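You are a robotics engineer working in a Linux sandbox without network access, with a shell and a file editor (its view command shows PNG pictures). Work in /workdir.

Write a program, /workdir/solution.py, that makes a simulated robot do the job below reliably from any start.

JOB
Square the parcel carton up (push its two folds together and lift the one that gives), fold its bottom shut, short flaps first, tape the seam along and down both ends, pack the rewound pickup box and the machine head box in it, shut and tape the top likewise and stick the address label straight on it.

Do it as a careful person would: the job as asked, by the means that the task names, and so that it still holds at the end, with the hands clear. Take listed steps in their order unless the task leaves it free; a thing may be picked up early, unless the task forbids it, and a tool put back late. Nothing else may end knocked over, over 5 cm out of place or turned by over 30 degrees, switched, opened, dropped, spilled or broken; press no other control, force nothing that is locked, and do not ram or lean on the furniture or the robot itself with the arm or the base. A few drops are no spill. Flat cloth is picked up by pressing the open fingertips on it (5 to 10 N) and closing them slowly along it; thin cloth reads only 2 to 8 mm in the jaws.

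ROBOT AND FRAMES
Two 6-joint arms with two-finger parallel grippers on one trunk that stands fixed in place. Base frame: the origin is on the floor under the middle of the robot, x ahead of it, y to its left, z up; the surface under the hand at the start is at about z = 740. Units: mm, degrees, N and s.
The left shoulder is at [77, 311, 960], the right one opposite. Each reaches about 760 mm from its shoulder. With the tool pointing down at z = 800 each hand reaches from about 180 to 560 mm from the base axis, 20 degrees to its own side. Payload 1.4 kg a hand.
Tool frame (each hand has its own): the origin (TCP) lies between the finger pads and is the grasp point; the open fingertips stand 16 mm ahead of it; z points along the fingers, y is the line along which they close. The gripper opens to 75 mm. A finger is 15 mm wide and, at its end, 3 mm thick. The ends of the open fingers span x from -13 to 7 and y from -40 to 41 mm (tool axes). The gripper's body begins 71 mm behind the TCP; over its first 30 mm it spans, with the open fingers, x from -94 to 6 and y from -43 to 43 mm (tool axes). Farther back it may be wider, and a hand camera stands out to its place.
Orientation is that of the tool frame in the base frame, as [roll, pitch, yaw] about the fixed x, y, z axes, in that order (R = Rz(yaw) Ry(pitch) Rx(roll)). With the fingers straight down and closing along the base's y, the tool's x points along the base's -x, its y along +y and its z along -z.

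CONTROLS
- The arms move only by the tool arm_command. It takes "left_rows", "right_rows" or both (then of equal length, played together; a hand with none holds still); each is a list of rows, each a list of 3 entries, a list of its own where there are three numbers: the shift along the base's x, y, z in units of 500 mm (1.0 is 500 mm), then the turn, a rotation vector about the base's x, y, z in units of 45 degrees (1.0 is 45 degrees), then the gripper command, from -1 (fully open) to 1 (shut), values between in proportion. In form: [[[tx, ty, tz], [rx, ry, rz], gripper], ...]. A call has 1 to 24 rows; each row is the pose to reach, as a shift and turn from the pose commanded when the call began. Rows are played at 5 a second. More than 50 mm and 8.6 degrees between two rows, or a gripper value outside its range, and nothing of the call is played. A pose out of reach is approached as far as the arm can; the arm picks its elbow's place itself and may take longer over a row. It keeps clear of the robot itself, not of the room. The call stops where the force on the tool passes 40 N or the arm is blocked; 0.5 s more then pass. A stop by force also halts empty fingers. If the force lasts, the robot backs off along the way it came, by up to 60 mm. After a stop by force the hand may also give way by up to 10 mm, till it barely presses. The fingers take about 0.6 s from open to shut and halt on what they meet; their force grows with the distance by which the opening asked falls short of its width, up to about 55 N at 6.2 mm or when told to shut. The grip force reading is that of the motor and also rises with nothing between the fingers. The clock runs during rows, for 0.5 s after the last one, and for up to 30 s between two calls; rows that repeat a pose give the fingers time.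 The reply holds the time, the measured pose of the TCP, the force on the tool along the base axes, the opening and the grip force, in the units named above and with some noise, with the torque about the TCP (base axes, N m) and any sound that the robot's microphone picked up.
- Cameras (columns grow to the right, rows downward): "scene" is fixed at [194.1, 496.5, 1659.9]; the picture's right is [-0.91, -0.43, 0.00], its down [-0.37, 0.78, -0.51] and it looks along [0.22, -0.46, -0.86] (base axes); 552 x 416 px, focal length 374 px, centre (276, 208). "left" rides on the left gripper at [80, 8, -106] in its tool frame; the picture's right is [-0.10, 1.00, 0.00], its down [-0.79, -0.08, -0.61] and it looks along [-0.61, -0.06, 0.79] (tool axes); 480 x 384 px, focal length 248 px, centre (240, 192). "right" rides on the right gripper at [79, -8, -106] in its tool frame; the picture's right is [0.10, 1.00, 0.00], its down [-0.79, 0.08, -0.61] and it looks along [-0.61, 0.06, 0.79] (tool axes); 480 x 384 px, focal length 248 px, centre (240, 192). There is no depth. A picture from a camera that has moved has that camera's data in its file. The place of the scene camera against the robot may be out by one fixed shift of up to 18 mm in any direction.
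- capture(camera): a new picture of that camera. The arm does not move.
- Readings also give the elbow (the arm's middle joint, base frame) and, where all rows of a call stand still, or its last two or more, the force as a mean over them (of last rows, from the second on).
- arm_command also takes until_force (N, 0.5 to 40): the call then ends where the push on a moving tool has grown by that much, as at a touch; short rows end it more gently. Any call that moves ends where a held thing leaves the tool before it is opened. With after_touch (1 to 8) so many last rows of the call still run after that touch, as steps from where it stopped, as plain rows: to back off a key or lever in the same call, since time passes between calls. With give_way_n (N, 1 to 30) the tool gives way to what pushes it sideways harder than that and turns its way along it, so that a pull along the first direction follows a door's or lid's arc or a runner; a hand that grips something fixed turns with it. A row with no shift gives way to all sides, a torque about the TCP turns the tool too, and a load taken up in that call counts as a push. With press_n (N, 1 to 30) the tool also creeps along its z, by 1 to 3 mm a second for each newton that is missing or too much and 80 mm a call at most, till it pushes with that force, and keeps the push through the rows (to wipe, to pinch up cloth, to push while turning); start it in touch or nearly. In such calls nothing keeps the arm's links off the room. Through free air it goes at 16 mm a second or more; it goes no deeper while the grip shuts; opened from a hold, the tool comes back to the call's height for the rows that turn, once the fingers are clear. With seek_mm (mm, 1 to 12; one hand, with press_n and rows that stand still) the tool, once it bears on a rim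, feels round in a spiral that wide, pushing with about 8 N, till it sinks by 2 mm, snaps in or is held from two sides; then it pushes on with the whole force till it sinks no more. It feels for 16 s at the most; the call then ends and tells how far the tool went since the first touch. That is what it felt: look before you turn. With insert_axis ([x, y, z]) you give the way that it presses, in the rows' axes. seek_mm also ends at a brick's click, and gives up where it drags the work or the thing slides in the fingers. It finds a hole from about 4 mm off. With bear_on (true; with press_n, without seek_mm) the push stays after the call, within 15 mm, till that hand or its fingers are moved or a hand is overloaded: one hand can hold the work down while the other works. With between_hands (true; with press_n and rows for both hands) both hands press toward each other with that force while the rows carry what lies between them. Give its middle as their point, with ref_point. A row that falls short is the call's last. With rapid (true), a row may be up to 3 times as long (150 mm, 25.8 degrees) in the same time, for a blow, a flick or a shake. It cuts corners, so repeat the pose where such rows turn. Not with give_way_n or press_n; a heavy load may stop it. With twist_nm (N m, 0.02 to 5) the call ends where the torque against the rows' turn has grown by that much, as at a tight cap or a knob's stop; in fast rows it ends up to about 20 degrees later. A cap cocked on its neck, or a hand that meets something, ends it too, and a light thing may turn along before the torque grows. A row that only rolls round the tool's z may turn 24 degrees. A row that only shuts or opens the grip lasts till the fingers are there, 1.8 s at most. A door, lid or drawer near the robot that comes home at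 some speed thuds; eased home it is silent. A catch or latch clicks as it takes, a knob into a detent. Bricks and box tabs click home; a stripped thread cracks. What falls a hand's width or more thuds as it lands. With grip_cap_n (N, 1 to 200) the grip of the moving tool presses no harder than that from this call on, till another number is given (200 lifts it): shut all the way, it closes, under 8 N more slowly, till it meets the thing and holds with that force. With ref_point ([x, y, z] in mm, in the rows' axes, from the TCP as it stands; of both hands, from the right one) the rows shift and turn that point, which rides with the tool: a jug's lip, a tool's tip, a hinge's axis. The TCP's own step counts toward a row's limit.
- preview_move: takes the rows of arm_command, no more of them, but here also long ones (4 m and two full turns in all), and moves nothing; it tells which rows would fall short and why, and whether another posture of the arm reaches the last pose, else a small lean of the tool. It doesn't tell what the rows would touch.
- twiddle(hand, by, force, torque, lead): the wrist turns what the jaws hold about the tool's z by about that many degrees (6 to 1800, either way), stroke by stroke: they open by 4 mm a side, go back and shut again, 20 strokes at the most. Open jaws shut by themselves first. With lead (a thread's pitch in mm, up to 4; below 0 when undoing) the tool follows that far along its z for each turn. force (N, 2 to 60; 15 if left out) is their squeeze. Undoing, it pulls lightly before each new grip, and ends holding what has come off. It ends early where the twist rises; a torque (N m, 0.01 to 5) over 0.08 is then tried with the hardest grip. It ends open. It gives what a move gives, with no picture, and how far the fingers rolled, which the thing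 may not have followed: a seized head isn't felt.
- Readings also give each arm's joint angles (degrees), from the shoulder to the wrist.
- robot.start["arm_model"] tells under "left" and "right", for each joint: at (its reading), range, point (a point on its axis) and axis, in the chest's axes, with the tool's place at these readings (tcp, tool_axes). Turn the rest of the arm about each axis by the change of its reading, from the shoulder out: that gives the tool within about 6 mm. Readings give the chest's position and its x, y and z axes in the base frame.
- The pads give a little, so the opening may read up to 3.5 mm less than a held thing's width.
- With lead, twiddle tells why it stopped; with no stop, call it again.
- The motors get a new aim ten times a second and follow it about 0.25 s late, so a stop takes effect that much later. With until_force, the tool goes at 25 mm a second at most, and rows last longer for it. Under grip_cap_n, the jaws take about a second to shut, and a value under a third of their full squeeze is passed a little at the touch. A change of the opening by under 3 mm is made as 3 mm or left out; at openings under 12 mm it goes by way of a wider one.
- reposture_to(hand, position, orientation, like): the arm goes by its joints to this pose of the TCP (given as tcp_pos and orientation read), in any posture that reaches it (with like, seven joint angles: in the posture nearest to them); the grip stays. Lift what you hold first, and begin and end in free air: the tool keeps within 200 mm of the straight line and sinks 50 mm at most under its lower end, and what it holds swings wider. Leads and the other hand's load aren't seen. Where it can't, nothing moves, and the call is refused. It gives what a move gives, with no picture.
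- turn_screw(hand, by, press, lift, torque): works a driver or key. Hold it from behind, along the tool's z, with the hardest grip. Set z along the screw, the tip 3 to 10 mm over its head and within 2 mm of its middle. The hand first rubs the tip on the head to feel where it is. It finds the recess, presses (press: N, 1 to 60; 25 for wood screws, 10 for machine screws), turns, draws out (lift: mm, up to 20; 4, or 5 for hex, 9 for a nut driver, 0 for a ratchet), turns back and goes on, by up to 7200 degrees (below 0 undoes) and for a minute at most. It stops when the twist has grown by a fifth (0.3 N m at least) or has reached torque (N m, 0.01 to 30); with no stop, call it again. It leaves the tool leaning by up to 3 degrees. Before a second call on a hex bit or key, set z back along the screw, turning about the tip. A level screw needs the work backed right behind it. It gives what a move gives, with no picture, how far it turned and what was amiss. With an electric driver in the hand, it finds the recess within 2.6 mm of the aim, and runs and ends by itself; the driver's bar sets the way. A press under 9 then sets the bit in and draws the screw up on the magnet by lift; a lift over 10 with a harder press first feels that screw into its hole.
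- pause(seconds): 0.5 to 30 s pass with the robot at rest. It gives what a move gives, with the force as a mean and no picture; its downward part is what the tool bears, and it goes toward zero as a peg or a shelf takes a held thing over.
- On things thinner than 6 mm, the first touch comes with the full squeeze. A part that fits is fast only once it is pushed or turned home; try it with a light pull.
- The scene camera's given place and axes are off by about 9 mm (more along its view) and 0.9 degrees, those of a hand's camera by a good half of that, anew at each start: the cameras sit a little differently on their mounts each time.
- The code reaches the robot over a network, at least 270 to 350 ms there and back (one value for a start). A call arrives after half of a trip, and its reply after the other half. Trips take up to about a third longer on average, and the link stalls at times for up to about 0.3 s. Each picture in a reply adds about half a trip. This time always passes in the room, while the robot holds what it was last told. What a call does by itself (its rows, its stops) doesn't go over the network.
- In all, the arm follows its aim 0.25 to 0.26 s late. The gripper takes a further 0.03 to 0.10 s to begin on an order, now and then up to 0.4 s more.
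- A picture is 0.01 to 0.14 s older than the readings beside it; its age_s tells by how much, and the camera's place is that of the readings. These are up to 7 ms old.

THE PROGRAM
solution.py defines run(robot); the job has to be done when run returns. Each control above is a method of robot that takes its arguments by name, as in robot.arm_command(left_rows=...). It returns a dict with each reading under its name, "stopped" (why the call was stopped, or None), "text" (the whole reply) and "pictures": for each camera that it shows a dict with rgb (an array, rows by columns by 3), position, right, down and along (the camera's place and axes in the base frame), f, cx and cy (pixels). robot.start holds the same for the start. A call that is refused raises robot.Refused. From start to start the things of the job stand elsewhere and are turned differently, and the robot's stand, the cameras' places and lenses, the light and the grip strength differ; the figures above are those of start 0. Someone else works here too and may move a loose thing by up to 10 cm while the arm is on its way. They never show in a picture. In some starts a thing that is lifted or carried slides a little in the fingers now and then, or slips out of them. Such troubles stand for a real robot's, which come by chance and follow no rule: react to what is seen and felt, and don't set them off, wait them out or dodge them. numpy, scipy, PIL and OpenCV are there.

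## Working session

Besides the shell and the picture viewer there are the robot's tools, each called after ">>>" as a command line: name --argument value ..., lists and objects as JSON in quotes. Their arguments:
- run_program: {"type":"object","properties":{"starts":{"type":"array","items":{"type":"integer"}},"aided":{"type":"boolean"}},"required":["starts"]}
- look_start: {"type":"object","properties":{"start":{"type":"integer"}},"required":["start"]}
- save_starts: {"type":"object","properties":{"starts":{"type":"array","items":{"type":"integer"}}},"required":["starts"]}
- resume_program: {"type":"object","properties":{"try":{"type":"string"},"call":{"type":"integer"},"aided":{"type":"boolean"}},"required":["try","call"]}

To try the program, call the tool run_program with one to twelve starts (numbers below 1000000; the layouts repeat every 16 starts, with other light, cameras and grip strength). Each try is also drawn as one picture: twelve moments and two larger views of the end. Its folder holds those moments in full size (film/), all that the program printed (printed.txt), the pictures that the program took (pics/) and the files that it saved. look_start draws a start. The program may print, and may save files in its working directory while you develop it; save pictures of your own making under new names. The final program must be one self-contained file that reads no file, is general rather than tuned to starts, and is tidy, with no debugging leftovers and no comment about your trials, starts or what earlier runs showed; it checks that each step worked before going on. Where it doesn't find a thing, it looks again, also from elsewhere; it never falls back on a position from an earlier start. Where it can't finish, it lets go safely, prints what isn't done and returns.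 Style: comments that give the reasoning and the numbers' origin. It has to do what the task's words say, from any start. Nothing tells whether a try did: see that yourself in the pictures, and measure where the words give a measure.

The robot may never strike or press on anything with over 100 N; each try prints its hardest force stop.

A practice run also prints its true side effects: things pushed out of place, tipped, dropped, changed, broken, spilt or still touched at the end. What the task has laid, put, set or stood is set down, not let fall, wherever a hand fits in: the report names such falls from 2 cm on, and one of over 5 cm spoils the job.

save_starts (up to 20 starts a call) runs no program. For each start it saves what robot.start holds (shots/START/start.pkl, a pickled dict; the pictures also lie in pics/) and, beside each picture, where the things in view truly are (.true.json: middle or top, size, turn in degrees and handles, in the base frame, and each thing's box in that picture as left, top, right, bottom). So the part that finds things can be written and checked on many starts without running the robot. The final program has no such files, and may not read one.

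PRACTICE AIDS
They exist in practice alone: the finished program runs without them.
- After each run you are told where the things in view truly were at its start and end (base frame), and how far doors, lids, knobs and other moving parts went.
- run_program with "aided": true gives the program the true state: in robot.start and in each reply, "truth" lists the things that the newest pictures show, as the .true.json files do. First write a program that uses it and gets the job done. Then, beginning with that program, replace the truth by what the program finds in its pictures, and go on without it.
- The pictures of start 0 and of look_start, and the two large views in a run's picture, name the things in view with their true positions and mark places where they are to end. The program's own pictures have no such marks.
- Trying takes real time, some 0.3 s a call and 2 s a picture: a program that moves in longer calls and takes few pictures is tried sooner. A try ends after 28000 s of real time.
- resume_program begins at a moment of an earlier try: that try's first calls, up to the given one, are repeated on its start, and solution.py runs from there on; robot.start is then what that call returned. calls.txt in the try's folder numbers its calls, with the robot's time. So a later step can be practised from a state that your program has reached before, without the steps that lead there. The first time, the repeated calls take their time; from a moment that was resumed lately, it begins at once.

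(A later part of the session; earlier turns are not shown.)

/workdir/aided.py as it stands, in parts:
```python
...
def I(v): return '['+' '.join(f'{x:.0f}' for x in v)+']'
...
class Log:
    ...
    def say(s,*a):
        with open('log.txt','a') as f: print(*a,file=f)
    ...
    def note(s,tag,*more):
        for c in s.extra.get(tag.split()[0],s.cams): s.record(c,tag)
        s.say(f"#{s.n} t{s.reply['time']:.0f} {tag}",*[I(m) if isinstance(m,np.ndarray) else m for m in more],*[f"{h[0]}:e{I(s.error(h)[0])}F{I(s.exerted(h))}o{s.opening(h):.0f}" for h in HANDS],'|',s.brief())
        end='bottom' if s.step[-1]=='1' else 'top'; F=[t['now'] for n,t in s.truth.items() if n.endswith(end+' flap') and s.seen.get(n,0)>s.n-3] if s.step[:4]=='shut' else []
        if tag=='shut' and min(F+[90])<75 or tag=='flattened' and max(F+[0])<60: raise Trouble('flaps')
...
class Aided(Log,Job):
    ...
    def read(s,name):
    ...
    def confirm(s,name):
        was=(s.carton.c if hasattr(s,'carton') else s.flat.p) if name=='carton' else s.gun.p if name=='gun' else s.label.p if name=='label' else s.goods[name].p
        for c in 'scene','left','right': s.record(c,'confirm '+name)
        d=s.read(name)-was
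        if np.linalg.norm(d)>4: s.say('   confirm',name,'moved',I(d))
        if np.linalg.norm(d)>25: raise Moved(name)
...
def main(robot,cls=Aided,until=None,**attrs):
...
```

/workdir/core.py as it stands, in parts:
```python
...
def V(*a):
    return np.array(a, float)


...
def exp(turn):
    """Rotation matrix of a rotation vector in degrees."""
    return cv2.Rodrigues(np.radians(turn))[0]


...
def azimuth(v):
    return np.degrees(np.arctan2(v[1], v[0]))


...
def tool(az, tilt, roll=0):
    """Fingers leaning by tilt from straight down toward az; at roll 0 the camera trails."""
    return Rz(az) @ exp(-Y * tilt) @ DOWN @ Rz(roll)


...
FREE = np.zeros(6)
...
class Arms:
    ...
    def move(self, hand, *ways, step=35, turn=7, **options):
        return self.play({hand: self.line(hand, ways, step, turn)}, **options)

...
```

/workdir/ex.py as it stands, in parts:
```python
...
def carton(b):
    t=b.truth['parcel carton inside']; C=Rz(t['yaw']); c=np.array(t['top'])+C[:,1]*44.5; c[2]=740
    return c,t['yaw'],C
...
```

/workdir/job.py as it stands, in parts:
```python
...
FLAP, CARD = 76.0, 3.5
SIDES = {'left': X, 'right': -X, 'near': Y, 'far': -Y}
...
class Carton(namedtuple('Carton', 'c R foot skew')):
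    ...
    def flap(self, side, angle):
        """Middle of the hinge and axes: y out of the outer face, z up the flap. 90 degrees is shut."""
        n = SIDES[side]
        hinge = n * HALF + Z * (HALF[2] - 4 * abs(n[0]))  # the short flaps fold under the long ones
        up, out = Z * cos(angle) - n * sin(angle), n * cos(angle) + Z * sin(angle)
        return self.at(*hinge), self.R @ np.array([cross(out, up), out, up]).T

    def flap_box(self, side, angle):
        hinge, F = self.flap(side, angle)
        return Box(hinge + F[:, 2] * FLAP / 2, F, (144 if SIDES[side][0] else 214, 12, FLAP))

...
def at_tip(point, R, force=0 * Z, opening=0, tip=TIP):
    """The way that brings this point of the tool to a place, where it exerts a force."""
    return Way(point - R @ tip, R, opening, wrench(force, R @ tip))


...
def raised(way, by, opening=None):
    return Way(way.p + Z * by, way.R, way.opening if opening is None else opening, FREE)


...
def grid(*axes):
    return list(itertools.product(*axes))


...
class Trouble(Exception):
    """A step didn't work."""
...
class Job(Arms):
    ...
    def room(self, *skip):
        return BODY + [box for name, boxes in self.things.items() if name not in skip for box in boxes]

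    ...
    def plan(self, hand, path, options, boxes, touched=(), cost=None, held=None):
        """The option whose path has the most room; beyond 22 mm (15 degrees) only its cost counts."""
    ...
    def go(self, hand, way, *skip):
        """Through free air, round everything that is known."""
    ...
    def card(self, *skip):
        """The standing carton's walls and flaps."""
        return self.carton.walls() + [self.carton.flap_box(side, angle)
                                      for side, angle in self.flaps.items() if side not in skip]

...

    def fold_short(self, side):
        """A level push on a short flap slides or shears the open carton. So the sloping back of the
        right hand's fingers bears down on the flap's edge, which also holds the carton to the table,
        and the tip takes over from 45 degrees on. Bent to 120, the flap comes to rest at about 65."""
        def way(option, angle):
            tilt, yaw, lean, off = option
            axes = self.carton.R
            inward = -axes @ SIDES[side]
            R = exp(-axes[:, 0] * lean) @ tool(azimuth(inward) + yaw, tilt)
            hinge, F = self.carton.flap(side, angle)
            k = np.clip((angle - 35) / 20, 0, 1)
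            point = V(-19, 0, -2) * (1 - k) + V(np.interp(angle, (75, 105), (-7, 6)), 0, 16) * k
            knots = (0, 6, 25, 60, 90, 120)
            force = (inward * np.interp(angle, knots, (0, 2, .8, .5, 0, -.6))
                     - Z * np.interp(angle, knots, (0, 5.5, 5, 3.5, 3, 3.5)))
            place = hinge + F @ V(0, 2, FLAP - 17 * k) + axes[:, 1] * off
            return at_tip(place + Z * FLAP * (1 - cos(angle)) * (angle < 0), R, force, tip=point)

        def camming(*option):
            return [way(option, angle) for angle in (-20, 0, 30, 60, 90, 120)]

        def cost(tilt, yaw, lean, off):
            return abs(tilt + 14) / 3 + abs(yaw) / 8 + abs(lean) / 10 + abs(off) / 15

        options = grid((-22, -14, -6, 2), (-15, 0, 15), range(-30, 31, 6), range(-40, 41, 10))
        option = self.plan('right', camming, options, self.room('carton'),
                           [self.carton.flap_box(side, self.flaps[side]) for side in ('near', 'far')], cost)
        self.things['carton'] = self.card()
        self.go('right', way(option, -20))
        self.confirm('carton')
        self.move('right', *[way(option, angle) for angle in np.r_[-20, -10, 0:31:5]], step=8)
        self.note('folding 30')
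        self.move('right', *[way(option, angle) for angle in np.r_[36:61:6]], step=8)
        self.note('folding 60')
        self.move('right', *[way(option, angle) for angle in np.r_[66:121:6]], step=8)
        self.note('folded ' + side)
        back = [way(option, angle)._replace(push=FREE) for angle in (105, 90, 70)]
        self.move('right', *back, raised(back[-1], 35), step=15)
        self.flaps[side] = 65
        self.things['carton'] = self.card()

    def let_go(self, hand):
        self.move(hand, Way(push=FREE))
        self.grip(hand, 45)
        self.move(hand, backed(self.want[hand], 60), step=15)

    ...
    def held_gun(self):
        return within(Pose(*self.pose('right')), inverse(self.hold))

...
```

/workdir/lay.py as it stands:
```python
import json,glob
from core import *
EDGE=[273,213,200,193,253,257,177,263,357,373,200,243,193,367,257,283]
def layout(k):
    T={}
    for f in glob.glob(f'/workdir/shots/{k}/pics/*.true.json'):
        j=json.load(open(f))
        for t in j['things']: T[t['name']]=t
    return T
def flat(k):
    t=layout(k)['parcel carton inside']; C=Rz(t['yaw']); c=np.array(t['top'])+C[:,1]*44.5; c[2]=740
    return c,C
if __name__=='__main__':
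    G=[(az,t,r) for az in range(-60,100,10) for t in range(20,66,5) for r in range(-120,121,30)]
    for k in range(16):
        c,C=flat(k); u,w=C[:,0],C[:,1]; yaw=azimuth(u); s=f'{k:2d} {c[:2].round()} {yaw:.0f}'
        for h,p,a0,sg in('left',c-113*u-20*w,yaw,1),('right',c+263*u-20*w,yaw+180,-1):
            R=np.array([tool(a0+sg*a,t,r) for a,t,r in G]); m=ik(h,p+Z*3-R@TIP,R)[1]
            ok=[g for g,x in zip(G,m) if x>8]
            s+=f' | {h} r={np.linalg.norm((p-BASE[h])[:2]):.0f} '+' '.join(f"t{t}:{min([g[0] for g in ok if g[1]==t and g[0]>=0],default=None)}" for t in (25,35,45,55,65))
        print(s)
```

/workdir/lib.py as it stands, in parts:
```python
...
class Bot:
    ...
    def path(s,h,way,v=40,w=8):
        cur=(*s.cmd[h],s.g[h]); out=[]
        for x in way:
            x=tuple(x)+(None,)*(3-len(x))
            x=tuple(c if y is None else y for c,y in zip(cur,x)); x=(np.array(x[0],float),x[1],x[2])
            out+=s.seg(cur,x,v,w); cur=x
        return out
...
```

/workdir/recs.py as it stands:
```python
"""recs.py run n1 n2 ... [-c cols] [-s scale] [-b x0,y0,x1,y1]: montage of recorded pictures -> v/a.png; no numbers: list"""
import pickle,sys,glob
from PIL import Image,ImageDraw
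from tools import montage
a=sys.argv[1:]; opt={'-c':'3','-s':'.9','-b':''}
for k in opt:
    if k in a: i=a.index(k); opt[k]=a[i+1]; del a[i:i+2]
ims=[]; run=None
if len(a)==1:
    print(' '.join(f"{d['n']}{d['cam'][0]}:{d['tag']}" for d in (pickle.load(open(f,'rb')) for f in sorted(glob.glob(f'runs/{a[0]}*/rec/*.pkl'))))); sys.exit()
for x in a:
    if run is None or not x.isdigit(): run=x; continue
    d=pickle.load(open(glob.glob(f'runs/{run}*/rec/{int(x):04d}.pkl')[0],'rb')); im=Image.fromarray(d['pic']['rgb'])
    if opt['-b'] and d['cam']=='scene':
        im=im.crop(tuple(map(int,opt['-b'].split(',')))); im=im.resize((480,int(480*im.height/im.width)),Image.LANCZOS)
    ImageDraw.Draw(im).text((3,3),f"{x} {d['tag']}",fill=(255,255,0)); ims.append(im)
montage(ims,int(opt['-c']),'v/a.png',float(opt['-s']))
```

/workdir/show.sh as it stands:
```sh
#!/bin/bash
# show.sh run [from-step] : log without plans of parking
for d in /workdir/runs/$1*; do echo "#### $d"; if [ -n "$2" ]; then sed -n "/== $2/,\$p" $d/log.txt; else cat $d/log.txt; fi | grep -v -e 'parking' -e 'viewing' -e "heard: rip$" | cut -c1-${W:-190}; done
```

View /workdir/v/a.png

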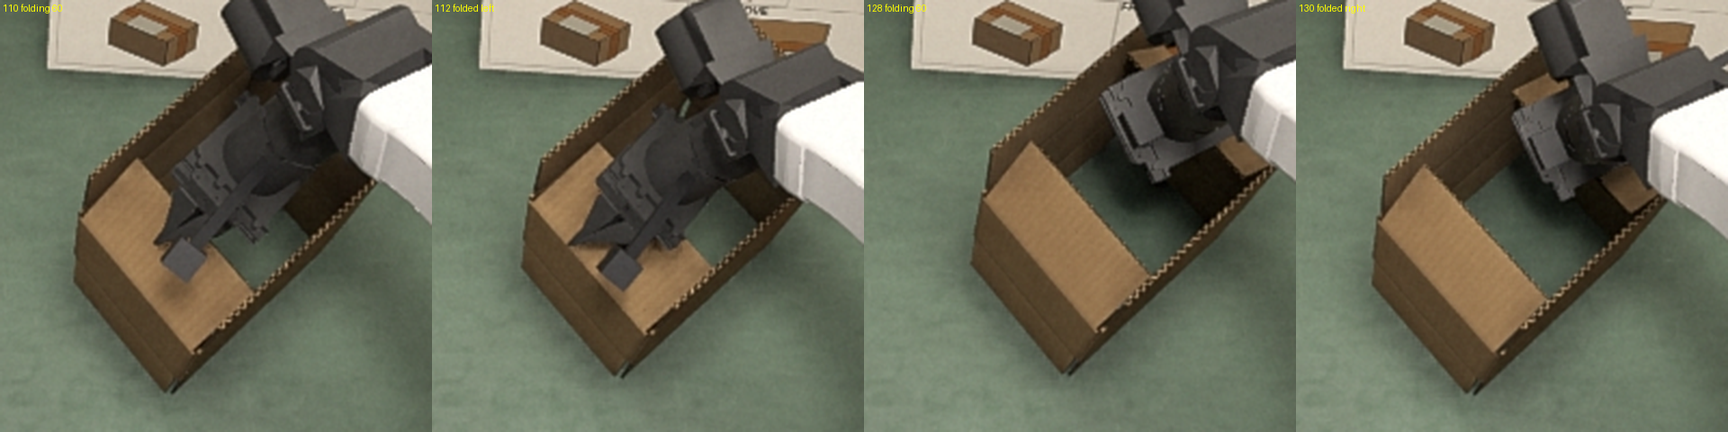

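```bash
cd /workdir; python3 - <<'E'
s=open('job.py').read()
a=s.index("    def fold_short(self, side):"); b=s.index("    def let_go(self, hand):")
s=s[:a]+'''    def fold_short(self, side):
        """A level push on a short flap slides or shears the open carton. So the sloping back of the
        right hand's fingers bears down on the flap's edge, which also holds the carton to the table.
        Then the upright tip bends the flap on to 120 degrees, from where it springs back to about 65."""
        def way(option, angle, by_tip):
            tilt, yaw, lean, off = option
            axes = self.carton.R
            inward = -axes @ SIDES[side]
            R = exp(-axes[:, 0] * lean) @ tool(azimuth(inward) + yaw, tilt + 12 * by_tip)
            hinge, F = self.carton.flap(side, angle)
            if by_tip:
                point, place = V(5, 0, 16), hinge + F @ V(0, 2, 62)
                knots, level, down = (28, 36, 60, 90, 120), (0, .5, .5, 0, -.6), (0, 3, 3.5, 3.5, 4.5)
            else:
                point, place = V(-26, 0, -11), hinge + F @ V(0, 2, FLAP)
                knots, level, down = (0, 6, 25, 60), (0, 2, .8, .5), (0, 5.5, 5, 4)
            force = inward * np.interp(angle, knots, level) - Z * np.interp(angle, knots, down)
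            return at_tip(place + axes[:, 1] * off, R, force, tip=point)

        def camming(*option):
            return [raised(way(option, 0, False), 25), *[way(option, angle, False) for angle in (0, 30, 55)],
                    *[way(option, angle, True) for angle in (28, 90, 120)]]

        def cost(tilt, yaw, lean, off):
            return abs(tilt + 14) / 3 + abs(yaw) / 8 + abs(lean) / 10 + abs(off) / 15

        options = grid((-22, -14, -6), (-15, 0, 15), range(-30, 31, 6), range(-40, 41, 10))
        option = self.plan('right', camming, options, self.room('carton'),
                           [self.carton.flap_box(side, self.flaps[side]) for side in ('near', 'far')], cost)
        self.things['carton'] = self.card()
        self.go('right', camming(*option)[0])
        self.confirm('carton')
        self.move('right', camming(*option)[0], *[way(option, angle, False) for angle in np.r_[0:31:5, 38, 46, 55]], step=8)
        self.note('folding 55')
        self.move('right', way(option, 30, False)._replace(push=FREE), raised(way(option, 28, True), 25), step=15)
        self.note('folding up')
        self.move('right', *[way(option, angle, True) for angle in np.r_[28:91:8, 90]], step=8)
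        self.note('folding 90')
        self.move('right', *[way(option, angle, True) for angle in (100, 110, 122)], step=8)
        self.note('folded ' + side)
        back = [way(option, angle, True)._replace(push=FREE) for angle in (105, 90, 70)]
        self.move('right', *back, raised(back[-1], 35), step=15)
        self.flaps[side] = 65
        self.things['carton'] = self.card()

'''+s[b:]
open('job.py','w').write(s)
E
cat > solution.py <<'E'
import sys; sys.path.insert(0,'/workdir')
from aided import *
def run(robot): main(robot,until='gun1')
E
cat solution.py
```

```text
import sys; sys.path.insert(0,'/workdir')
from aided import *
def run(robot): main(robot,until='gun1')
```

>>> resume_program --try "runs/069_start3" --call 100 --aided true

```text
start 3: the program ran to its end; ended at 398 s after 109 calls; force stops 0; side effects: parcel back bottom is still touched; tape gun is still touched; picture: runs/070_start3/film.png
truly, at the start (base frame, mm): parcel carton middle [375.0, -42.0, 742.0], turned -99.0 degrees; rewound pickup box middle [441.0, 300.0, 772.0], turned 10.0 degrees; parcel carton inside top [331.0, -35.0, 818.0], turned -99.0 degrees; machine head box middle [458.0, 211.0, 769.0], turned 10.0 degrees; address label middle [602.0, 283.0, 827.0], turned -80.0 degrees; parcel carton front bottom flap middle [288.0, -28.0, 742.0], turned to 0.0 degrees (shut 90.0, open 0.0); parcel carton left bottom flap middle [297.0, 6.0, 748.0], turned to 0.0 degrees (shut 90.0, open 0.0); parcel carton left wall middle [381.0, -7.0, 748.0], turned to 2.0 degrees (shut 90.0, open 0.0); parcel carton back bottom flap middle [264.0, -176.0, 751.0], turned to 0.0 degrees (shut 90.0, open 0.0); parcel carton back wall middle [352.0,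 -190.0, 751.0], turned to 178.0 degrees (shut 90.0, open 0.0); parcel carton front top flap middle [463.0, -56.0, 742.0], turned to 0.0 degrees (shut 90.0, open 0.0); parcel carton left top flap middle [465.0, -20.0, 748.0], turned to 0.0 degrees (shut 90.0, open 0.0); parcel carton back top flap middle [439.0, -204.0, 751.0], turned to 0.0 degrees (shut 90.0, open 0.0); olive work board middle [536.0, 271.0, 746.0], turned -80.0 degrees; label feeder middle [628.0, 288.0, 789.0], turned -80.0 degrees; red tape gun middle [434.0, -450.0, 769.0], turned -22.0 degrees
truly, at the end (base frame, mm): parcel carton middle [360.0, -156.0, 866.0], turned -54.0 degrees; rewound pickup box middle [441.0, 300.0, 772.0], turned 10.0 degrees; parcel carton inside top [422.0, -111.0, 911.0], turned -54.0 degrees; machine head box middle [458.0, 211.0, 769.0], turned 10.0 degrees; address label middle [602.0, 283.0, 827.0], turned -80.0 degrees; parcel carton left bottom flap middle [379.0, -52.0, 915.0], turned to 87.5 degrees (shut 90.0, open 0.0); red tape gun middle [303.0, 65.0, 1030.0], turned -47.0 degrees; parcel carton back bottom flap middle [459.0, -85.0, 937.0], turned to 58.0 degrees (shut 90.0, open 0.0); parcel carton left wall middle [357.0, -21.0, 866.0], turned to 89.4 degrees (shut 90.0, open 0.0); parcel carton back wall middle [485.0, -66.0, 866.0], turned to 90.6 degrees (shut 90.0, open 0.0); parcel carton front bottom flap middle [385.0, -138.0, 940.0], turned to 52.5 degrees (shut 90.0, open 0.0); parcel carton left top flap middle [357.0, -21.0, 782.0], turned to 0.4 degrees (shut 90.0, open 0.0); parcel carton right bottom flap middle [467.0, -170.0, 915.0], turned to 87.9 degrees (shut 90.0, open 0.0); parcel carton front top flap middle [362.0, -155.0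, 778.0], turned to 2.9 degrees (shut 90.0, open 0.0); olive work board middle [536.0, 271.0, 746.0], turned -80.0 degrees; carton leaflet middle [738.0, -174.0, 873.0], turned -94.0 degrees
truly, parts that move: parcel carton front bottom flap turns from 90 (shut) to 0 (open) degrees: 0 at the start, -2.9 to 90.3 on the way, 52.5 at the end; parcel carton left bottom flap turns from 90 (shut) to 0 (open) degrees: 0 at the start, 0 to 120.5 on the way, 87.5 at the end; parcel carton left wall turns from 90 (shut) to 0 (open) degrees: 2 at the start, 2 to 89.6 on the way, 89.4 at the end; parcel carton back bottom flap turns from 90 (shut) to 0 (open) degrees: 0 at the start, 0 to 90.3 on the way, 58 at the end; parcel carton back wall turns from 90 (shut) to 0 (open) degrees: 178 at the start, 90.4 to 178 on the way, 90.6 at the end; parcel carton front top flap turns from 90 (shut) to 0 (open) degrees: 0 at the start, 0 to 5.1 on the way, 2.9 at the end; parcel carton left top flap turns from 90 (shut) to 0 (open) degrees: 0 at the start, 0 to 0.5 on the way, 0.4 at the end; parcel carton back top flap turns from 90 (shut) to 0 (open) degrees: 0 at the start, 0 to 2.3 on the way, 1.1 at the end
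failed in tape1
```

```bash
cd /workdir; ./show.sh 070
```

```text
#### /workdir/runs/070_start3
resumed /workdir/runs/069_start3/ck_left1_100_t172.80.pkl
== left1 call 100 t173 real 0
   plan right camming (-14, 0, 12, -10) 22
#108 t189 folding 55 l:e[-1 -0 1]F[0 0 -1]o75 r:e[-3 -0 6]F[1 1 -6]o0 | fB=-3 lB=47 lW=84 in[422 -96 911] y-47 t90
#110 t191 folding up l:e[-1 -0 1]F[0 0 -1]o75 r:e[3 -0 -4]F[-0 -1 1]o0 | lB=22 lW=84 in[422 -96 911] y-47 t90
#112 t196 folding 90 l:e[-1 -0 1]F[0 0 -1]o75 r:e[3 -5 -1]F[-0 1 -4]o0 | lB=88 lW=88 in[422 -96 911] y-47 t90
#114 t199 folded left l:e[-1 -0 1]F[0 0 -1]o75 r:e[3 -5 -3]F[-1 1 -4]o0 | lB=120 lW=88 in[422 -96 911] y-47 t90
== findl1 call 115 t202 real 39
   found [424 -98 866] az 127 off [-4 5 0] shear 87.4 lB=64 lW=87 in[422 -95 911] y-53 t90
== right1 call 120 t210 real 49
   plan right camming (-22, 0, 6, 0) 20
#128 t225 folding 55 l:e[-1 -0 1]F[0 0 -1]o75 r:e[4 3 6]F[0 -1 -5]o0 | lB=64 lW=87 rB=53 in[421 -95 911] y-53 t90
#130 t228 folding up l:e[-1 -0 1]F[0 0 -1]o75 r:e[-2 -1 -0]F[-0 0 -0]o0 | lB=64 lW=87 rB=26 in[418 -93 911] y-54 t90
#132 t233 folding 90 l:e[-1 -0 1]F[0 0 -1]o75 r:e[-4 4 0]F[1 -1 -4]o0 | lB=64 lW=87 rB=89 in[420 -98 911] y-53 t90
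#134 t236 folded right l:e[-1 -0 1]F[0 0 -1]o75 r:e[-5 4 -4]F[1 -1 -4]o0 | lB=81 lW=87 rB=118 in[420 -98 911] y-53 t90
== findr1 call 135 t239 real 86
   found [426 -105 866] az 127 off [2 -7 0] shear 87.4 lB=64 lW=87 rB=63 in[424 -102 911] y-53 t90
== shut1 call 140 t247 real 95
   plan left corner (-75, 1) 25
#149 t259 corner l:e[-0 0 -2]F[0 0 -3]o3 r:e[2 0 -1]F[-0 0 1]o75 | lB=64 lW=88 rB=63 in[428 -100 911] y-53 t90
   plan right flattening (20, 0) 5
#153 t268 flattened l:e[-1 -0 -2]F[-0 0 -3]o3 r:e[1 -1 0]F[-0 2 -3]o0 | lB=92 lW=88 rB=103 in[428 -100 911] y-53 t90
#157 t275 latched l:e[2 1 2]F[-1 1 -2]o3 r:e[2 2 -5]F[-0 -2 1]o0 | bB=45 lB=84 lW=88 rB=88 in[428 -100 911] y-53 t90
   plan right folding (0, 50, 0, 0) 38
#162 t292 folded near l:e[2 1 0]F[-1 1 -3]o3 r:e[6 -1 6]F[-0 0 -6]o0 | bB=47 fB=80 lB=89 lW=90 rB=89 in[427 -106 911] y-53 t90
   plan left folding (45, 50, -150, 0) 26
#172 t319 folded far l:e[6 3 10]F[-1 -2 -8]o0 r:e[-0 -4 -6]F[-1 0 -8]o0 | bB=84 fB=90 fT=5 lB=90 lW=90 rB=90 in[421 -111 911] y-54 t90
#177 t331 shut l:e[11 -1 12]F[-0 -0 -9]o44 r:e[3 -0 -4]F[-1 -1 2]o0 | bB=90 fB=89 fT=5 lB=90 lW=89 rB=90 in[422 -110 911] y-54 t90
== tape1 call 177 t331 real 238
   confirm gun moved [2 -7 0]
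#186 t347 gun taken l:e[11 -1 12]F[-0 -0 -9]o44 r:e[2 2 -0]F[-1 -1 1]o22 | bB=90 fB=89 fT=5 lB=90 lW=89 rB=90 in[421 -111 911] y-54 t90
#189 t356 roll [-150 -3 -56] l:e[11 -1 12]F[-0 -1 -9]o44 r:e[3 0 2]F[-1 -0 0]o22 | bB=90 fB=89 fT=5 lB=90 lW=89 rB=90 in[421 -111 911] y-54 t90
#190 t359 roll [-120 0 -60] l:e[11 -2 11]F[2 -4 -12]o44 r:e[0 1 -2]F[-7 5 -0]o22 | bB=90 fB=89 fT=5 lB=90 lW=89 rB=90 in[421 -111 911] y-54 t90
#191 t361 roll [-124 -0 -14] l:e[11 -2 11]F[2 -4 -12]o44 r:e[1 -2 -0]F[-7 6 0]o22 | bB=90 fB=89 fT=5 lB=90 lW=89 rB=90 in[421 -111 911] y-54 t90
#192 t362 roll [-105 -8 9] l:e[11 -2 12]F[0 -2 -10]o44 r:e[-3 11 5]F[-2 0 -0]o22 | bB=90 fB=89 fT=5 lB=90 lW=89 rB=90 in[421 -111 911] y-54 t90
#193 t364 roll [-97 1 8] l:e[11 -2 12]F[-0 -1 -9]o44 r:e[-3 6 -3]F[0 0 -2]o22 | bB=90 fB=89 fT=5 lB=90 lW=89 rB=90 in[421 -111 911] y-54 t90
#194 t366 roll [-99 3 7] l:e[11 -2 12]F[-1 -0 -8]o44 r:e[-3 4 -4]F[1 -0 -4]o22 | bB=90 fB=89 fT=5 lB=90 lW=89 rB=90 in[421 -111 911] y-54 t90
#195 t369 roll [-36 -3 11] l:e[11 -2 12]F[-0 -1 -9]o44 r:e[1 2 1]F[-2 1 -5]o22 | bB=90 fB=89 fT=5 lB=90 lW=89 rB=90 in[421 -111 911] y-54 t90
   plan left pressing (80, 62, -90, 50, -60) 19
#202 t384 held down l:e[2 -1 7]F[-0 -1 -13]o0 r:e[1 3 1]F[-2 0 -4]o22 | bB=90 fB=53 fT=4 lB=90 lW=89 rB=90 in[422 -110 911] y-54 t90
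#203 t387 roll [4 -3 12] l:e[2 -1 7]F[1 -2 -13]o0 r:e[0 1 2]F[-1 1 -5]o22 | bB=90 fB=53 fT=3 lB=90 lW=89 rB=90 in[423 -110 911] y-54 t90
#204 t390 roll [44 -4 13] l:e[2 -1 7]F[1 -2 -13]o0 r:e[0 1 3]F[-0 2 -5]o22 | bB=90 fB=53 fT=3 lB=90 lW=89 rB=90 in[423 -110 911] y-54 t90
#205 t392 roll [78 -5 15] l:e[2 -1 7]F[1 -2 -13]o0 r:e[1 1 5]F[-0 2 -5]o22 | bB=90 fB=53 fT=3 lB=90 lW=89 rB=90 in[423 -110 911] y-54 t90
#206 t394 roll [121 1 -14] l:e[2 -1 8]F[1 -2 -13]o0 r:e[-6 9 -20]F[-1 1 -1]o22 | bB=84 fB=53 fT=3 lB=89 lW=89 rB=89 in[423 -110 911] y-54 t90
  #207 !  right hand out of reach, approached as far as the arm can: row 4 (row 4: the arm would meet the other arm; short by 3.0 mm and 0.0 degrees)
st):
  File "/workdir/aided.py", line 114, in main
    try: step(); break
         ~~~~^^
  File "/workdir/job.py", line 744, in tape
    roll(at(end - 12, ROLLER, 45, t - Z * 3), at(end + 4, ROLLER - 2, 44, t - Z), at(end + 6, -6, 43))
    ~~~~^^^^^^^^^^^^^^^^^^^^^^^^^^^^^^^^^^^^^^^^^^^^^^^^^^^^^^^^^^^^^^^^^^^^^^^^^^^^^^^^^^^^^^^^^^^^^^
  File "/workdir/job.py", line 710, in roll
    self.against('right', ways, step)
    ~~~~~~~~~~~~^^^^^^^^^^^^^^^^^^^^^
  File "/workdir/job.py", line 208, in against
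    self.play({hand: rows, OTHER[hand]: holds})
    ~~~~~~~~~^^^^^^^^^^^^^^^^^^^^^^^^^^^^^^^^^^
  File "/workdir/job.py", line 201, in play
    raise Trouble(stopped)
job.Trouble: out of reach
```

```bash
cd /workdir; grep -n "heard" runs/070_start3/log.txt; python3 recs.py 070; ls runs/059_start3 runs/058_start3; cat runs/059_start3/printed.txt | cut -c1-200 | head -40; cat gun.py
```

```text
104s:confirm carton 105l:confirm carton 106r:confirm carton 108s:folding 55 110s:folding up 112s:folding 90 114s:folded left 120s:find 124s:confirm carton 125l:confirm carton 126r:confirm carton 128s:folding 55 130s:folding up 132s:folding 90 134s:folded right 140s:find 143s:confirm carton 144l:confirm carton 145r:confirm carton 149s:corner 153s:flattened 157s:latched 162s:folded near 172s:folded far 177s:shut 180s:confirm gun 181l:confirm gun 182r:confirm gun 186s:gun taken 202s:held down
runs/058_start3:
calls.txt
film
film.png
pics
printed.txt
solution.py
state_at.pkl
state_held.pkl

runs/059_start3:
calls.txt
film
film.png
pics
printed.txt
solution.py
state_wall.pkl
80 5
#178 [-147.    -0.6  -54.6] tau 80 F [0.1 0.2 0.1]
  #179 NOTE None ['heard: rip']
#179 [-120.2   -3.2  -55.1] tau 81 F [4.7 1.7 1.7]
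  #180 NOTE None ['heard: rip']
#180 [-120.1   -6.4  -14.9] tau 81 F [4.8 1.4 1.9]
    bB=90 bT=-3 fB=89 fT=4 lB=90 lW=89 rB=90 [306, -193, 866] -89.0 90
== saved wall call 181
from ex import *
def gunpose(roller,t,tau):
    x=-(t*cos(tau)+Z*sin(tau)); y=-t*sin(tau)+Z*cos(tau)
    return roller,np.stack([x,y,np.cross(x,y)],1)
def gungrip(gam,gx,rev=False):
    return V(gx-142,34.5,0),exp(-Y*gam)@DOWN@Rz(180 if rev else 0)
def key(az,top,gam,gx,rev,t0=76,t1=42):
    t=heading(az); P=[];RR=[]
    for s,z,tau in[(-121,-35,t0),(-121,11,t0-10),(0,11,55),(121,11,t1),(121,-35,t1),(121,-35,t1-12)]:
        o,G=gunpose(t*s+V(0,0,top+z),t,tau); g,R=gungrip(gam,gx,rev); P.append(o+G@g); RR.append(G@R)
    return np.array(P),np.array(RR)
def gun_truth(b):
    g=b.truth['red tape gun']; G=Rz(g['yaw']); return np.array(g['centre'])+G@V(142,-51.5,0),G
GUN=np.array([(-290,34.5,0,20),(-255,34.5,0,20),(-107,60,0,58),(-50,15,0,32),(0,0,0,28)],float)
def held_gun(gp,gR): return (GUN[:,:3]-gp)@gR,GUN[:,3]
GW=4.4; COM=V(-115,50,0)
def gunway(b,c,t,top,s,z,tau,F=0*Z,u=0):
    o,G=gunpose(V(c[0],c[1],top+z)+t*s+np.cross(Z,t)*u,t,tau); p=o+G@b.gp
    return Way(p,G@b.gR,0,wrench(F,o-p))
def gunsay(b,c,t,top,tag='',cams=('scene','left')):
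    p,R=b.pose('right'); G=R@b.gR.T; o=p-G@b.gp; d=o-V(c[0],c[1],top)
    for k in cams: b.cap(k)
    print(tag,'roller s,u,z',V(d@t,d@np.cross(Z,t),d[2]),'tau',round(np.degrees(np.arcsin(-G[2,0]))),'F',b.exerted('right',-b.gp@b.gR),end=''); b.ang()
    for n,x in b.truth.items():
        if 'tape' in n and 'gun' not in n: print(x)
def roller(b):
    p,R=b.pose('right'); G=R@b.gR.T; return p-G@b.gp,G
def roll_on(b,c,t,top,steps,n,tag='',look=False,gain=.8,cap=6):
    """steps: lists of (s,z,tau,N); n = direction of the press; tangential feed-forward follows what is exerted"""
    T=np.eye(3)-np.outer(n,n); ft=T@b.want['right'].push[:3]
    for st in steps:
        b.move('right',*[gunway(b,c,t,top,s,z,tau,n*N+ft,getattr(b,'du',0)) for s,z,tau,N in st],step=8)
        F=b.exerted('right',-b.gp@b.gR)-b.F0; ft=ft+gain*(T@F-ft); ft*=min(1,cap/max(np.linalg.norm(ft),1e-6))
        o,G=roller(b); d=o-V(c[0],c[1],top); u=np.cross(Z,t)
        print(f'#{b.n}',tag,st[-1],'at',V(d@t,d@u,d[2]),'tau',round(np.degrees(np.arcsin(-G[2,0]))),'F',V(F@t,F@u,F[2]),end='')
        if look: b.cap('scene'); b.ang()
        else: print()
def gun_boxes(o,G):
    return [Box(o+G@V(-107,60,0),G,(110,110,60)),Box(o+G@V(-30,12,0),G,(84,50,60)),Box(o+G@V(-228,34.5,0),G,(136,26,34))]
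def find_hold(c,t,top,ways,gp,gR,ss=(-60,-20,20,60,90),fs=(45,62)):
    obst=[]
    for w in ways:
        G=w.R@gR.T; obst+=gun_boxes(w.p-G@gp,G)+[Box(x.c,x.R,np.array(x.size)+30) for x in arm_boxes('right',w.p,w.R,25)]
    out=[]; RR=GR[[i for i,g in enumerate(GRID) if g[1]<=50]]; GG=[g for g in GRID if g[1]<=50]
    for s in ss:
        for f in fs:
            tip=V(c[0],c[1],top)+t*s-np.cross(Z,t)*f; p=tip-RR@TIP; m=ik('left',p,RR)[1]; I=np.where(m>6)[0]
            if not len(I): continue
            Q,r,_=arm_balls('left',p[I],RR[I],0); d=clearance(Q,r,obst+BODY)
            far=np.r_[hand_points('left',0)[0][:,2]<-30,[True]*6]; d=np.minimum(d,(Q[...,2]-r-top)[:,far].min(1)+10)
            sc=np.minimum(d,m[I]*2); j=sc.argmax(); out.append((sc[j].round(),s,f,GG[I[j]],d[j].round(),m[I[j]].round(),p[I[j]],RR[I[j]]))
    return sorted(out,key=lambda x:-x[0])
```

```bash
cd /workdir; cat runs/059_start3/solution.py; cat runs/048_start3/printed.txt | cut -c1-160 | head -30; sed -n 180,209p runs/070_start3/calls.txt | cut -c1-160; python3 recs.py 070 202 -c 1 -s 1.6 -b 230,40,470,280
```

```text
import sys; sys.path.insert(0,'/workdir')
from gun import *
def run(robot):
    b=Dev.restore(robot,'/workdir/runs/048_start3/state_wall.pkl'); b.verbose=False; h='right'
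    c,C=standing(b); t=-C[:,0]; top=919
    W=lambda *a,**k:gunway(b,c,t,top,*a,**k)
    L0=b.want['left']; heard=[]
    def step(*ways):
        rows=b.line(h,ways,step=8,turn=5)
        b.play({h:rows,'left':[L0._replace(push=L0.push+wrench(-w.push[:3]*V(1,1,0),L0.R@TIP)) for w in rows]})
        if 'rip' in b.reply['text']: heard.append(1)
        o,G=roller(b); d=o-V(c[0],c[1],top); u=np.cross(Z,t); F=b.exerted(h,-b.gp@b.gR)
        print(f'#{b.n}',V(d@t,d@u,d[2]),'tau',round(np.degrees(np.arctan2(-G[2,0],-G[:,0]@t))),'F',V(F@t,F@u,F[2]))
    for tau,N in (80,5),(90,3),(90,6),(105,3),(105,6),(120,5):
        print(tau,N)
        step(W(-145,-55,tau)); step(W(-124,-55,tau),W(-124,-55,tau,t*N)); step(W(-124,-35,tau,t*N+Z),W(-124,-18,tau,t*N+Z))
        if heard: break
        step(W(-124,-18,tau),W(-145,-18,tau))
        if heard: break
    b.cap('scene'); b.ang(); b.save('wall')
near roller s,u,z [-158.    -1.2  -44.5] tau 80 F [-0.4  0.2  0.4]    bB=90 bT=-3 fB=89 fT=4 lB=90 lW=89 rB=90 [306, -193, 866] -89.0 90
== saved wall call 177
touch roller s,u,z [-121.8   -4.2  -45.7] tau 80 F [-2.3  2.9  2.4]    bB=90 bT=-3 fB=89 fT=4 lB=90 lW=89 rB=90 [306, -193, 866] -89.0 90
up roller s,u,z [-121.8   -0.5   -7.9] tau 80 F [-1.7  3.   1.8]    bB=90 bT=-3 fB=89 fT=4 lB=90 lW=89 rB=90 [306, -193, 866] -89.0 90
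corner roller s,u,z [-123.5   32.7  -12.8] tau 59 F [-1.3  3.2  1.2]    bB=90 bT=-3 fB=89 fT=4 lB=90 lW=89 rB=90 [306, -193, 866] -89.0 90
== saved corner call 186
top roller s,u,z [-108.5   35.6   10.2] tau 50 F [-0.5  5.3 -2.3]    bB=90 bT=-3 fB=89 fT=3 lB=90 lW=89 rB=90 [306, -190, 866] -90.0 90
== saved top call 189
180 340.0 s capture
181 340.6 s capture
182 341.1 s capture
183 343.1 s arm_command
184 345.0 s arm_command
185 346.7 s arm_command
186 347.0 s capture
187 353.6 s arm_command
188 355.3 s arm_command
189 356.4 s arm_command
190 358.6 s arm_command
191 360.7 s arm_command
192 362.4 s arm_command
193 364.2 s arm_command
194 365.5 s arm_command
195 368.9 s arm_command
196 370.7 s preview_move
197 372.8 s arm_command
198 374.1 s arm_command
199 379.9 s arm_command
200 381.3 s arm_command
201 384.4 s arm_command
202 384.7 s capture
203 387.4 s arm_command
204 389.9 s arm_command
205 392.1 s arm_command
206 394.2 s arm_command
207 395.8 s arm_command
208 396.9 s reposture_to
209 398.0 s reposture_to
```

View /workdir/v/a.png

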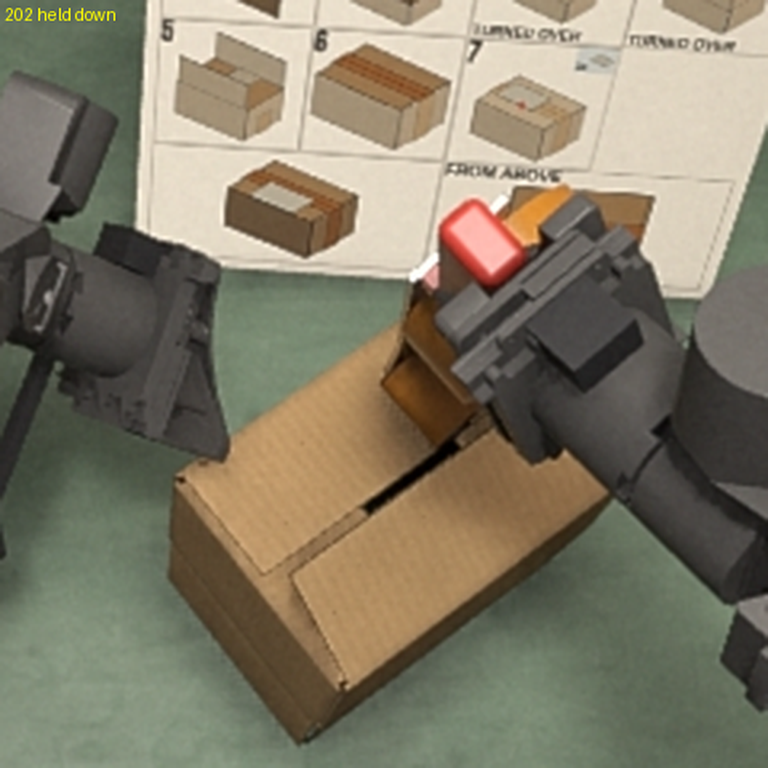

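```bash
cd /workdir; cat > solution.py <<'E'
import sys; sys.path.insert(0,'/workdir')
from aided import *
class T(Aided):
    k=0
    def note(s,tag,*more):
        s.extra={'roll':('scene','right','left')}
        super().note(tag,*more)
        g=s.truth['red tape gun']; G=s.held_gun(); est=G.p+G.R@V(-142,51.5,0)
        s.say('     gun true-est',I((np.array(g['centre'])-est)@s.carton.R),{k:v for k,v in g.items() if k not in('name','box','size')})
        if tag=='roll':
            s.cnt=getattr(s,'cnt',0)+1
            if s.cnt==3: raise Trouble('stop')
def run(robot): main(robot,T,until='gun1')
E
```

```text
(no output)
```

>>> resume_program --try "runs/070_start3" --call 177 --aided true

```text
start 3: the program ran to its end; ended at 366 s after 23 calls; force stops 0; side effects: parcel back bottom is still touched; parcel front bottom is still touched; tape gun is still touched; picture: runs/071_start3/film.png
truly, at the start (base frame, mm): parcel carton middle [375.0, -42.0, 742.0], turned -99.0 degrees; rewound pickup box middle [441.0, 300.0, 772.0], turned 10.0 degrees; parcel carton inside top [331.0, -35.0, 818.0], turned -99.0 degrees; machine head box middle [458.0, 211.0, 769.0], turned 10.0 degrees; address label middle [602.0, 283.0, 827.0], turned -80.0 degrees; parcel carton front bottom flap middle [288.0, -28.0, 742.0], turned to 0.0 degrees (shut 90.0, open 0.0); parcel carton left bottom flap middle [297.0, 6.0, 748.0], turned to 0.0 degrees (shut 90.0, open 0.0); parcel carton left wall middle [381.0, -7.0, 748.0], turned to 2.0 degrees (shut 90.0, open 0.0); parcel carton back bottom flap middle [264.0, -176.0, 751.0], turned to 0.0 degrees (shut 90.0, open 0.0); parcel carton back wall middle [352.0, -190.0, 751.0], turned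 to 178.0 degrees (shut 90.0, open 0.0); parcel carton front top flap middle [463.0, -56.0, 742.0], turned to 0.0 degrees (shut 90.0, open 0.0); parcel carton left top flap middle [465.0, -20.0, 748.0], turned to 0.0 degrees (shut 90.0, open 0.0); parcel carton back top flap middle [439.0, -204.0, 751.0], turned to 0.0 degrees (shut 90.0, open 0.0); olive work board middle [536.0, 271.0, 746.0], turned -80.0 degrees; label feeder middle [628.0, 288.0, 789.0], turned -80.0 degrees; red tape gun middle [434.0, -450.0, 769.0], turned -22.0 degrees
truly, at the end (base frame, mm): parcel carton middle [359.0, -156.0, 866.0], turned -54.0 degrees; rewound pickup box middle [441.0, 300.0, 772.0], turned 10.0 degrees; parcel carton inside top [421.0, -111.0, 911.0], turned -54.0 degrees; machine head box middle [458.0, 211.0, 769.0], turned 10.0 degrees; address label middle [602.0, 283.0, 827.0], turned -80.0 degrees; parcel carton left bottom flap middle [378.0, -52.0, 913.0], turned to 90.0 degrees (shut 90.0, open 0.0); parcel carton back bottom flap middle [453.0, -89.0, 917.0], turned to 90.3 degrees (shut 90.0, open 0.0); red tape gun middle [518.0, -225.0, 1056.0], turned -33.0 degrees; parcel carton left wall middle [356.0, -21.0, 866.0], turned to 89.4 degrees (shut 90.0, open 0.0); parcel carton front bottom flap middle [390.0, -133.0, 917.0], turned to 89.4 degrees (shut 90.0, open 0.0); parcel carton back wall middle [484.0, -66.0, 866.0], turned to 90.6 degrees (shut 90.0, open 0.0); parcel carton right bottom flap middle [465.0, -171.0, 913.0], turned to 90.0 degrees (shut 90.0, open 0.0); parcel carton left top flap middle [356.0, -21.0, 781.0], turned to 0.4 degrees (shut 90.0, open 0.0); parcel carton front top flap middle [362.0, -154.0, 778.0], turned to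 4.7 degrees (shut 90.0, open 0.0); carton leaflet middle [738.0, -174.0, 873.0], turned -94.0 degrees; olive work board middle [536.0, 271.0, 746.0], turned -80.0 degrees
truly, parts that move: parcel carton front bottom flap turns from 90 (shut) to 0 (open) degrees: 0 at the start, -2.9 to 90.3 on the way, 89.4 at the end; parcel carton left bottom flap turns from 90 (shut) to 0 (open) degrees: 0 at the start, 0 to 120.5 on the way, 90 at the end; parcel carton left wall turns from 90 (shut) to 0 (open) degrees: 2 at the start, 2 to 89.6 on the way, 89.4 at the end; parcel carton back bottom flap turns from 90 (shut) to 0 (open) degrees: 0 at the start, 0 to 90.3 on the way, 90.3 at the end; parcel carton back wall turns from 90 (shut) to 0 (open) degrees: 178 at the start, 90.4 to 178 on the way, 90.6 at the end; parcel carton front top flap turns from 90 (shut) to 0 (open) degrees: 0 at the start, 0 to 5.1 on the way, 4.7 at the end; parcel carton left top flap turns from 90 (shut) to 0 (open) degrees: 0 at the start, 0 to 0.5 on the way, 0.4 at the end; parcel carton back top flap turns from 90 (shut) to 0 (open) degrees: 0 at the start, -1.1 to 2.3 on the way, -0.8 at the end
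failed in tape1
```

```bash
cd /workdir; W=330 ./show.sh 071 | head -14; python3 recs.py 071
```

```text
#### /workdir/runs/071_start3
resumed /workdir/runs/070_start3/ck_tape1_177_t330.90.pkl
== tape1 call 177 t331 real 0
   confirm gun moved [2 -7 0]
#186 t347 gun taken l:e[11 -1 12]F[-0 -0 -8]o44 r:e[2 2 -0]F[-1 -1 1]o22 | bB=90 fB=89 fT=5 lB=90 lW=89 rB=90 in[421 -111 911] y-54 t90
     gun true-est [-3 0 -2] {'centre': [399.0, -478.0, 800.0], 'yaw': 30.0, 'tilt': 1, 'foot_top_z': [769.0, 831.0], 'handles': [[327.0, -540.0, 801.0]]}
#192 t356 roll [-151 -3 -56] l:e[11 -1 12]F[-0 -0 -8]o44 r:e[3 0 2]F[-1 -0 0]o22 | bB=90 fB=89 fT=5 lB=90 lW=89 rB=90 in[421 -111 911] y-54 t90
     gun true-est [0 -0 2] {'centre': [535.0, -244.0, 1014.0], 'yaw': -31.0, 'tilt': 94, 'foot_top_z': [850.0, 1179.0], 'handles': [[509.0, -221.0, 1103.0]]}
#196 t360 roll [-120 0 -60] l:e[11 -1 11]F[2 -4 -12]o44 r:e[1 2 -2]F[-8 5 -0]o22 | bB=90 fB=89 fT=5 lB=90 lW=89 rB=90 in[421 -111 911] y-54 t90
     gun true-est [-3 -1 3] {'centre': [519.0, -225.0, 1011.0], 'yaw': -32.0, 'tilt': 94, 'foot_top_z': [847.0, 1176.0], 'handles': [[493.0, -201.0, 1100.0]]}
#200 t364 roll [-124 0 -15] l:e[11 -1 11]F[2 -4 -12]o44 r:e[2 -1 -1]F[-7 6 0]o22 | bB=90 fB=89 fT=5 lB=90 lW=89 rB=90 in[421 -111 911] y-54 t90
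     gun true-est [-3 -1 3] {'centre': [518.0, -225.0, 1056.0], 'yaw': -33.0, 'tilt': 94, 'foot_top_z': [892.0, 1221.0], 'handles': [[491.0, -200.0, 1145.0]]}
Traceback (most recent call last):
  File "/workdir/aided.py", line 114, in main
180s:confirm gun 181l:confirm gun 182r:confirm gun 186s:gun taken 190s:roll 191r:roll 192l:roll 194s:roll 195r:roll 196l:roll 198s:roll 199r:roll 200l:roll
```

```bash
cd /workdir; python3 recs.py 071 194 195 196 198 199 200 -c 3 -s 1.1 -b 270,60,490,240
```

```text
(no output)
```

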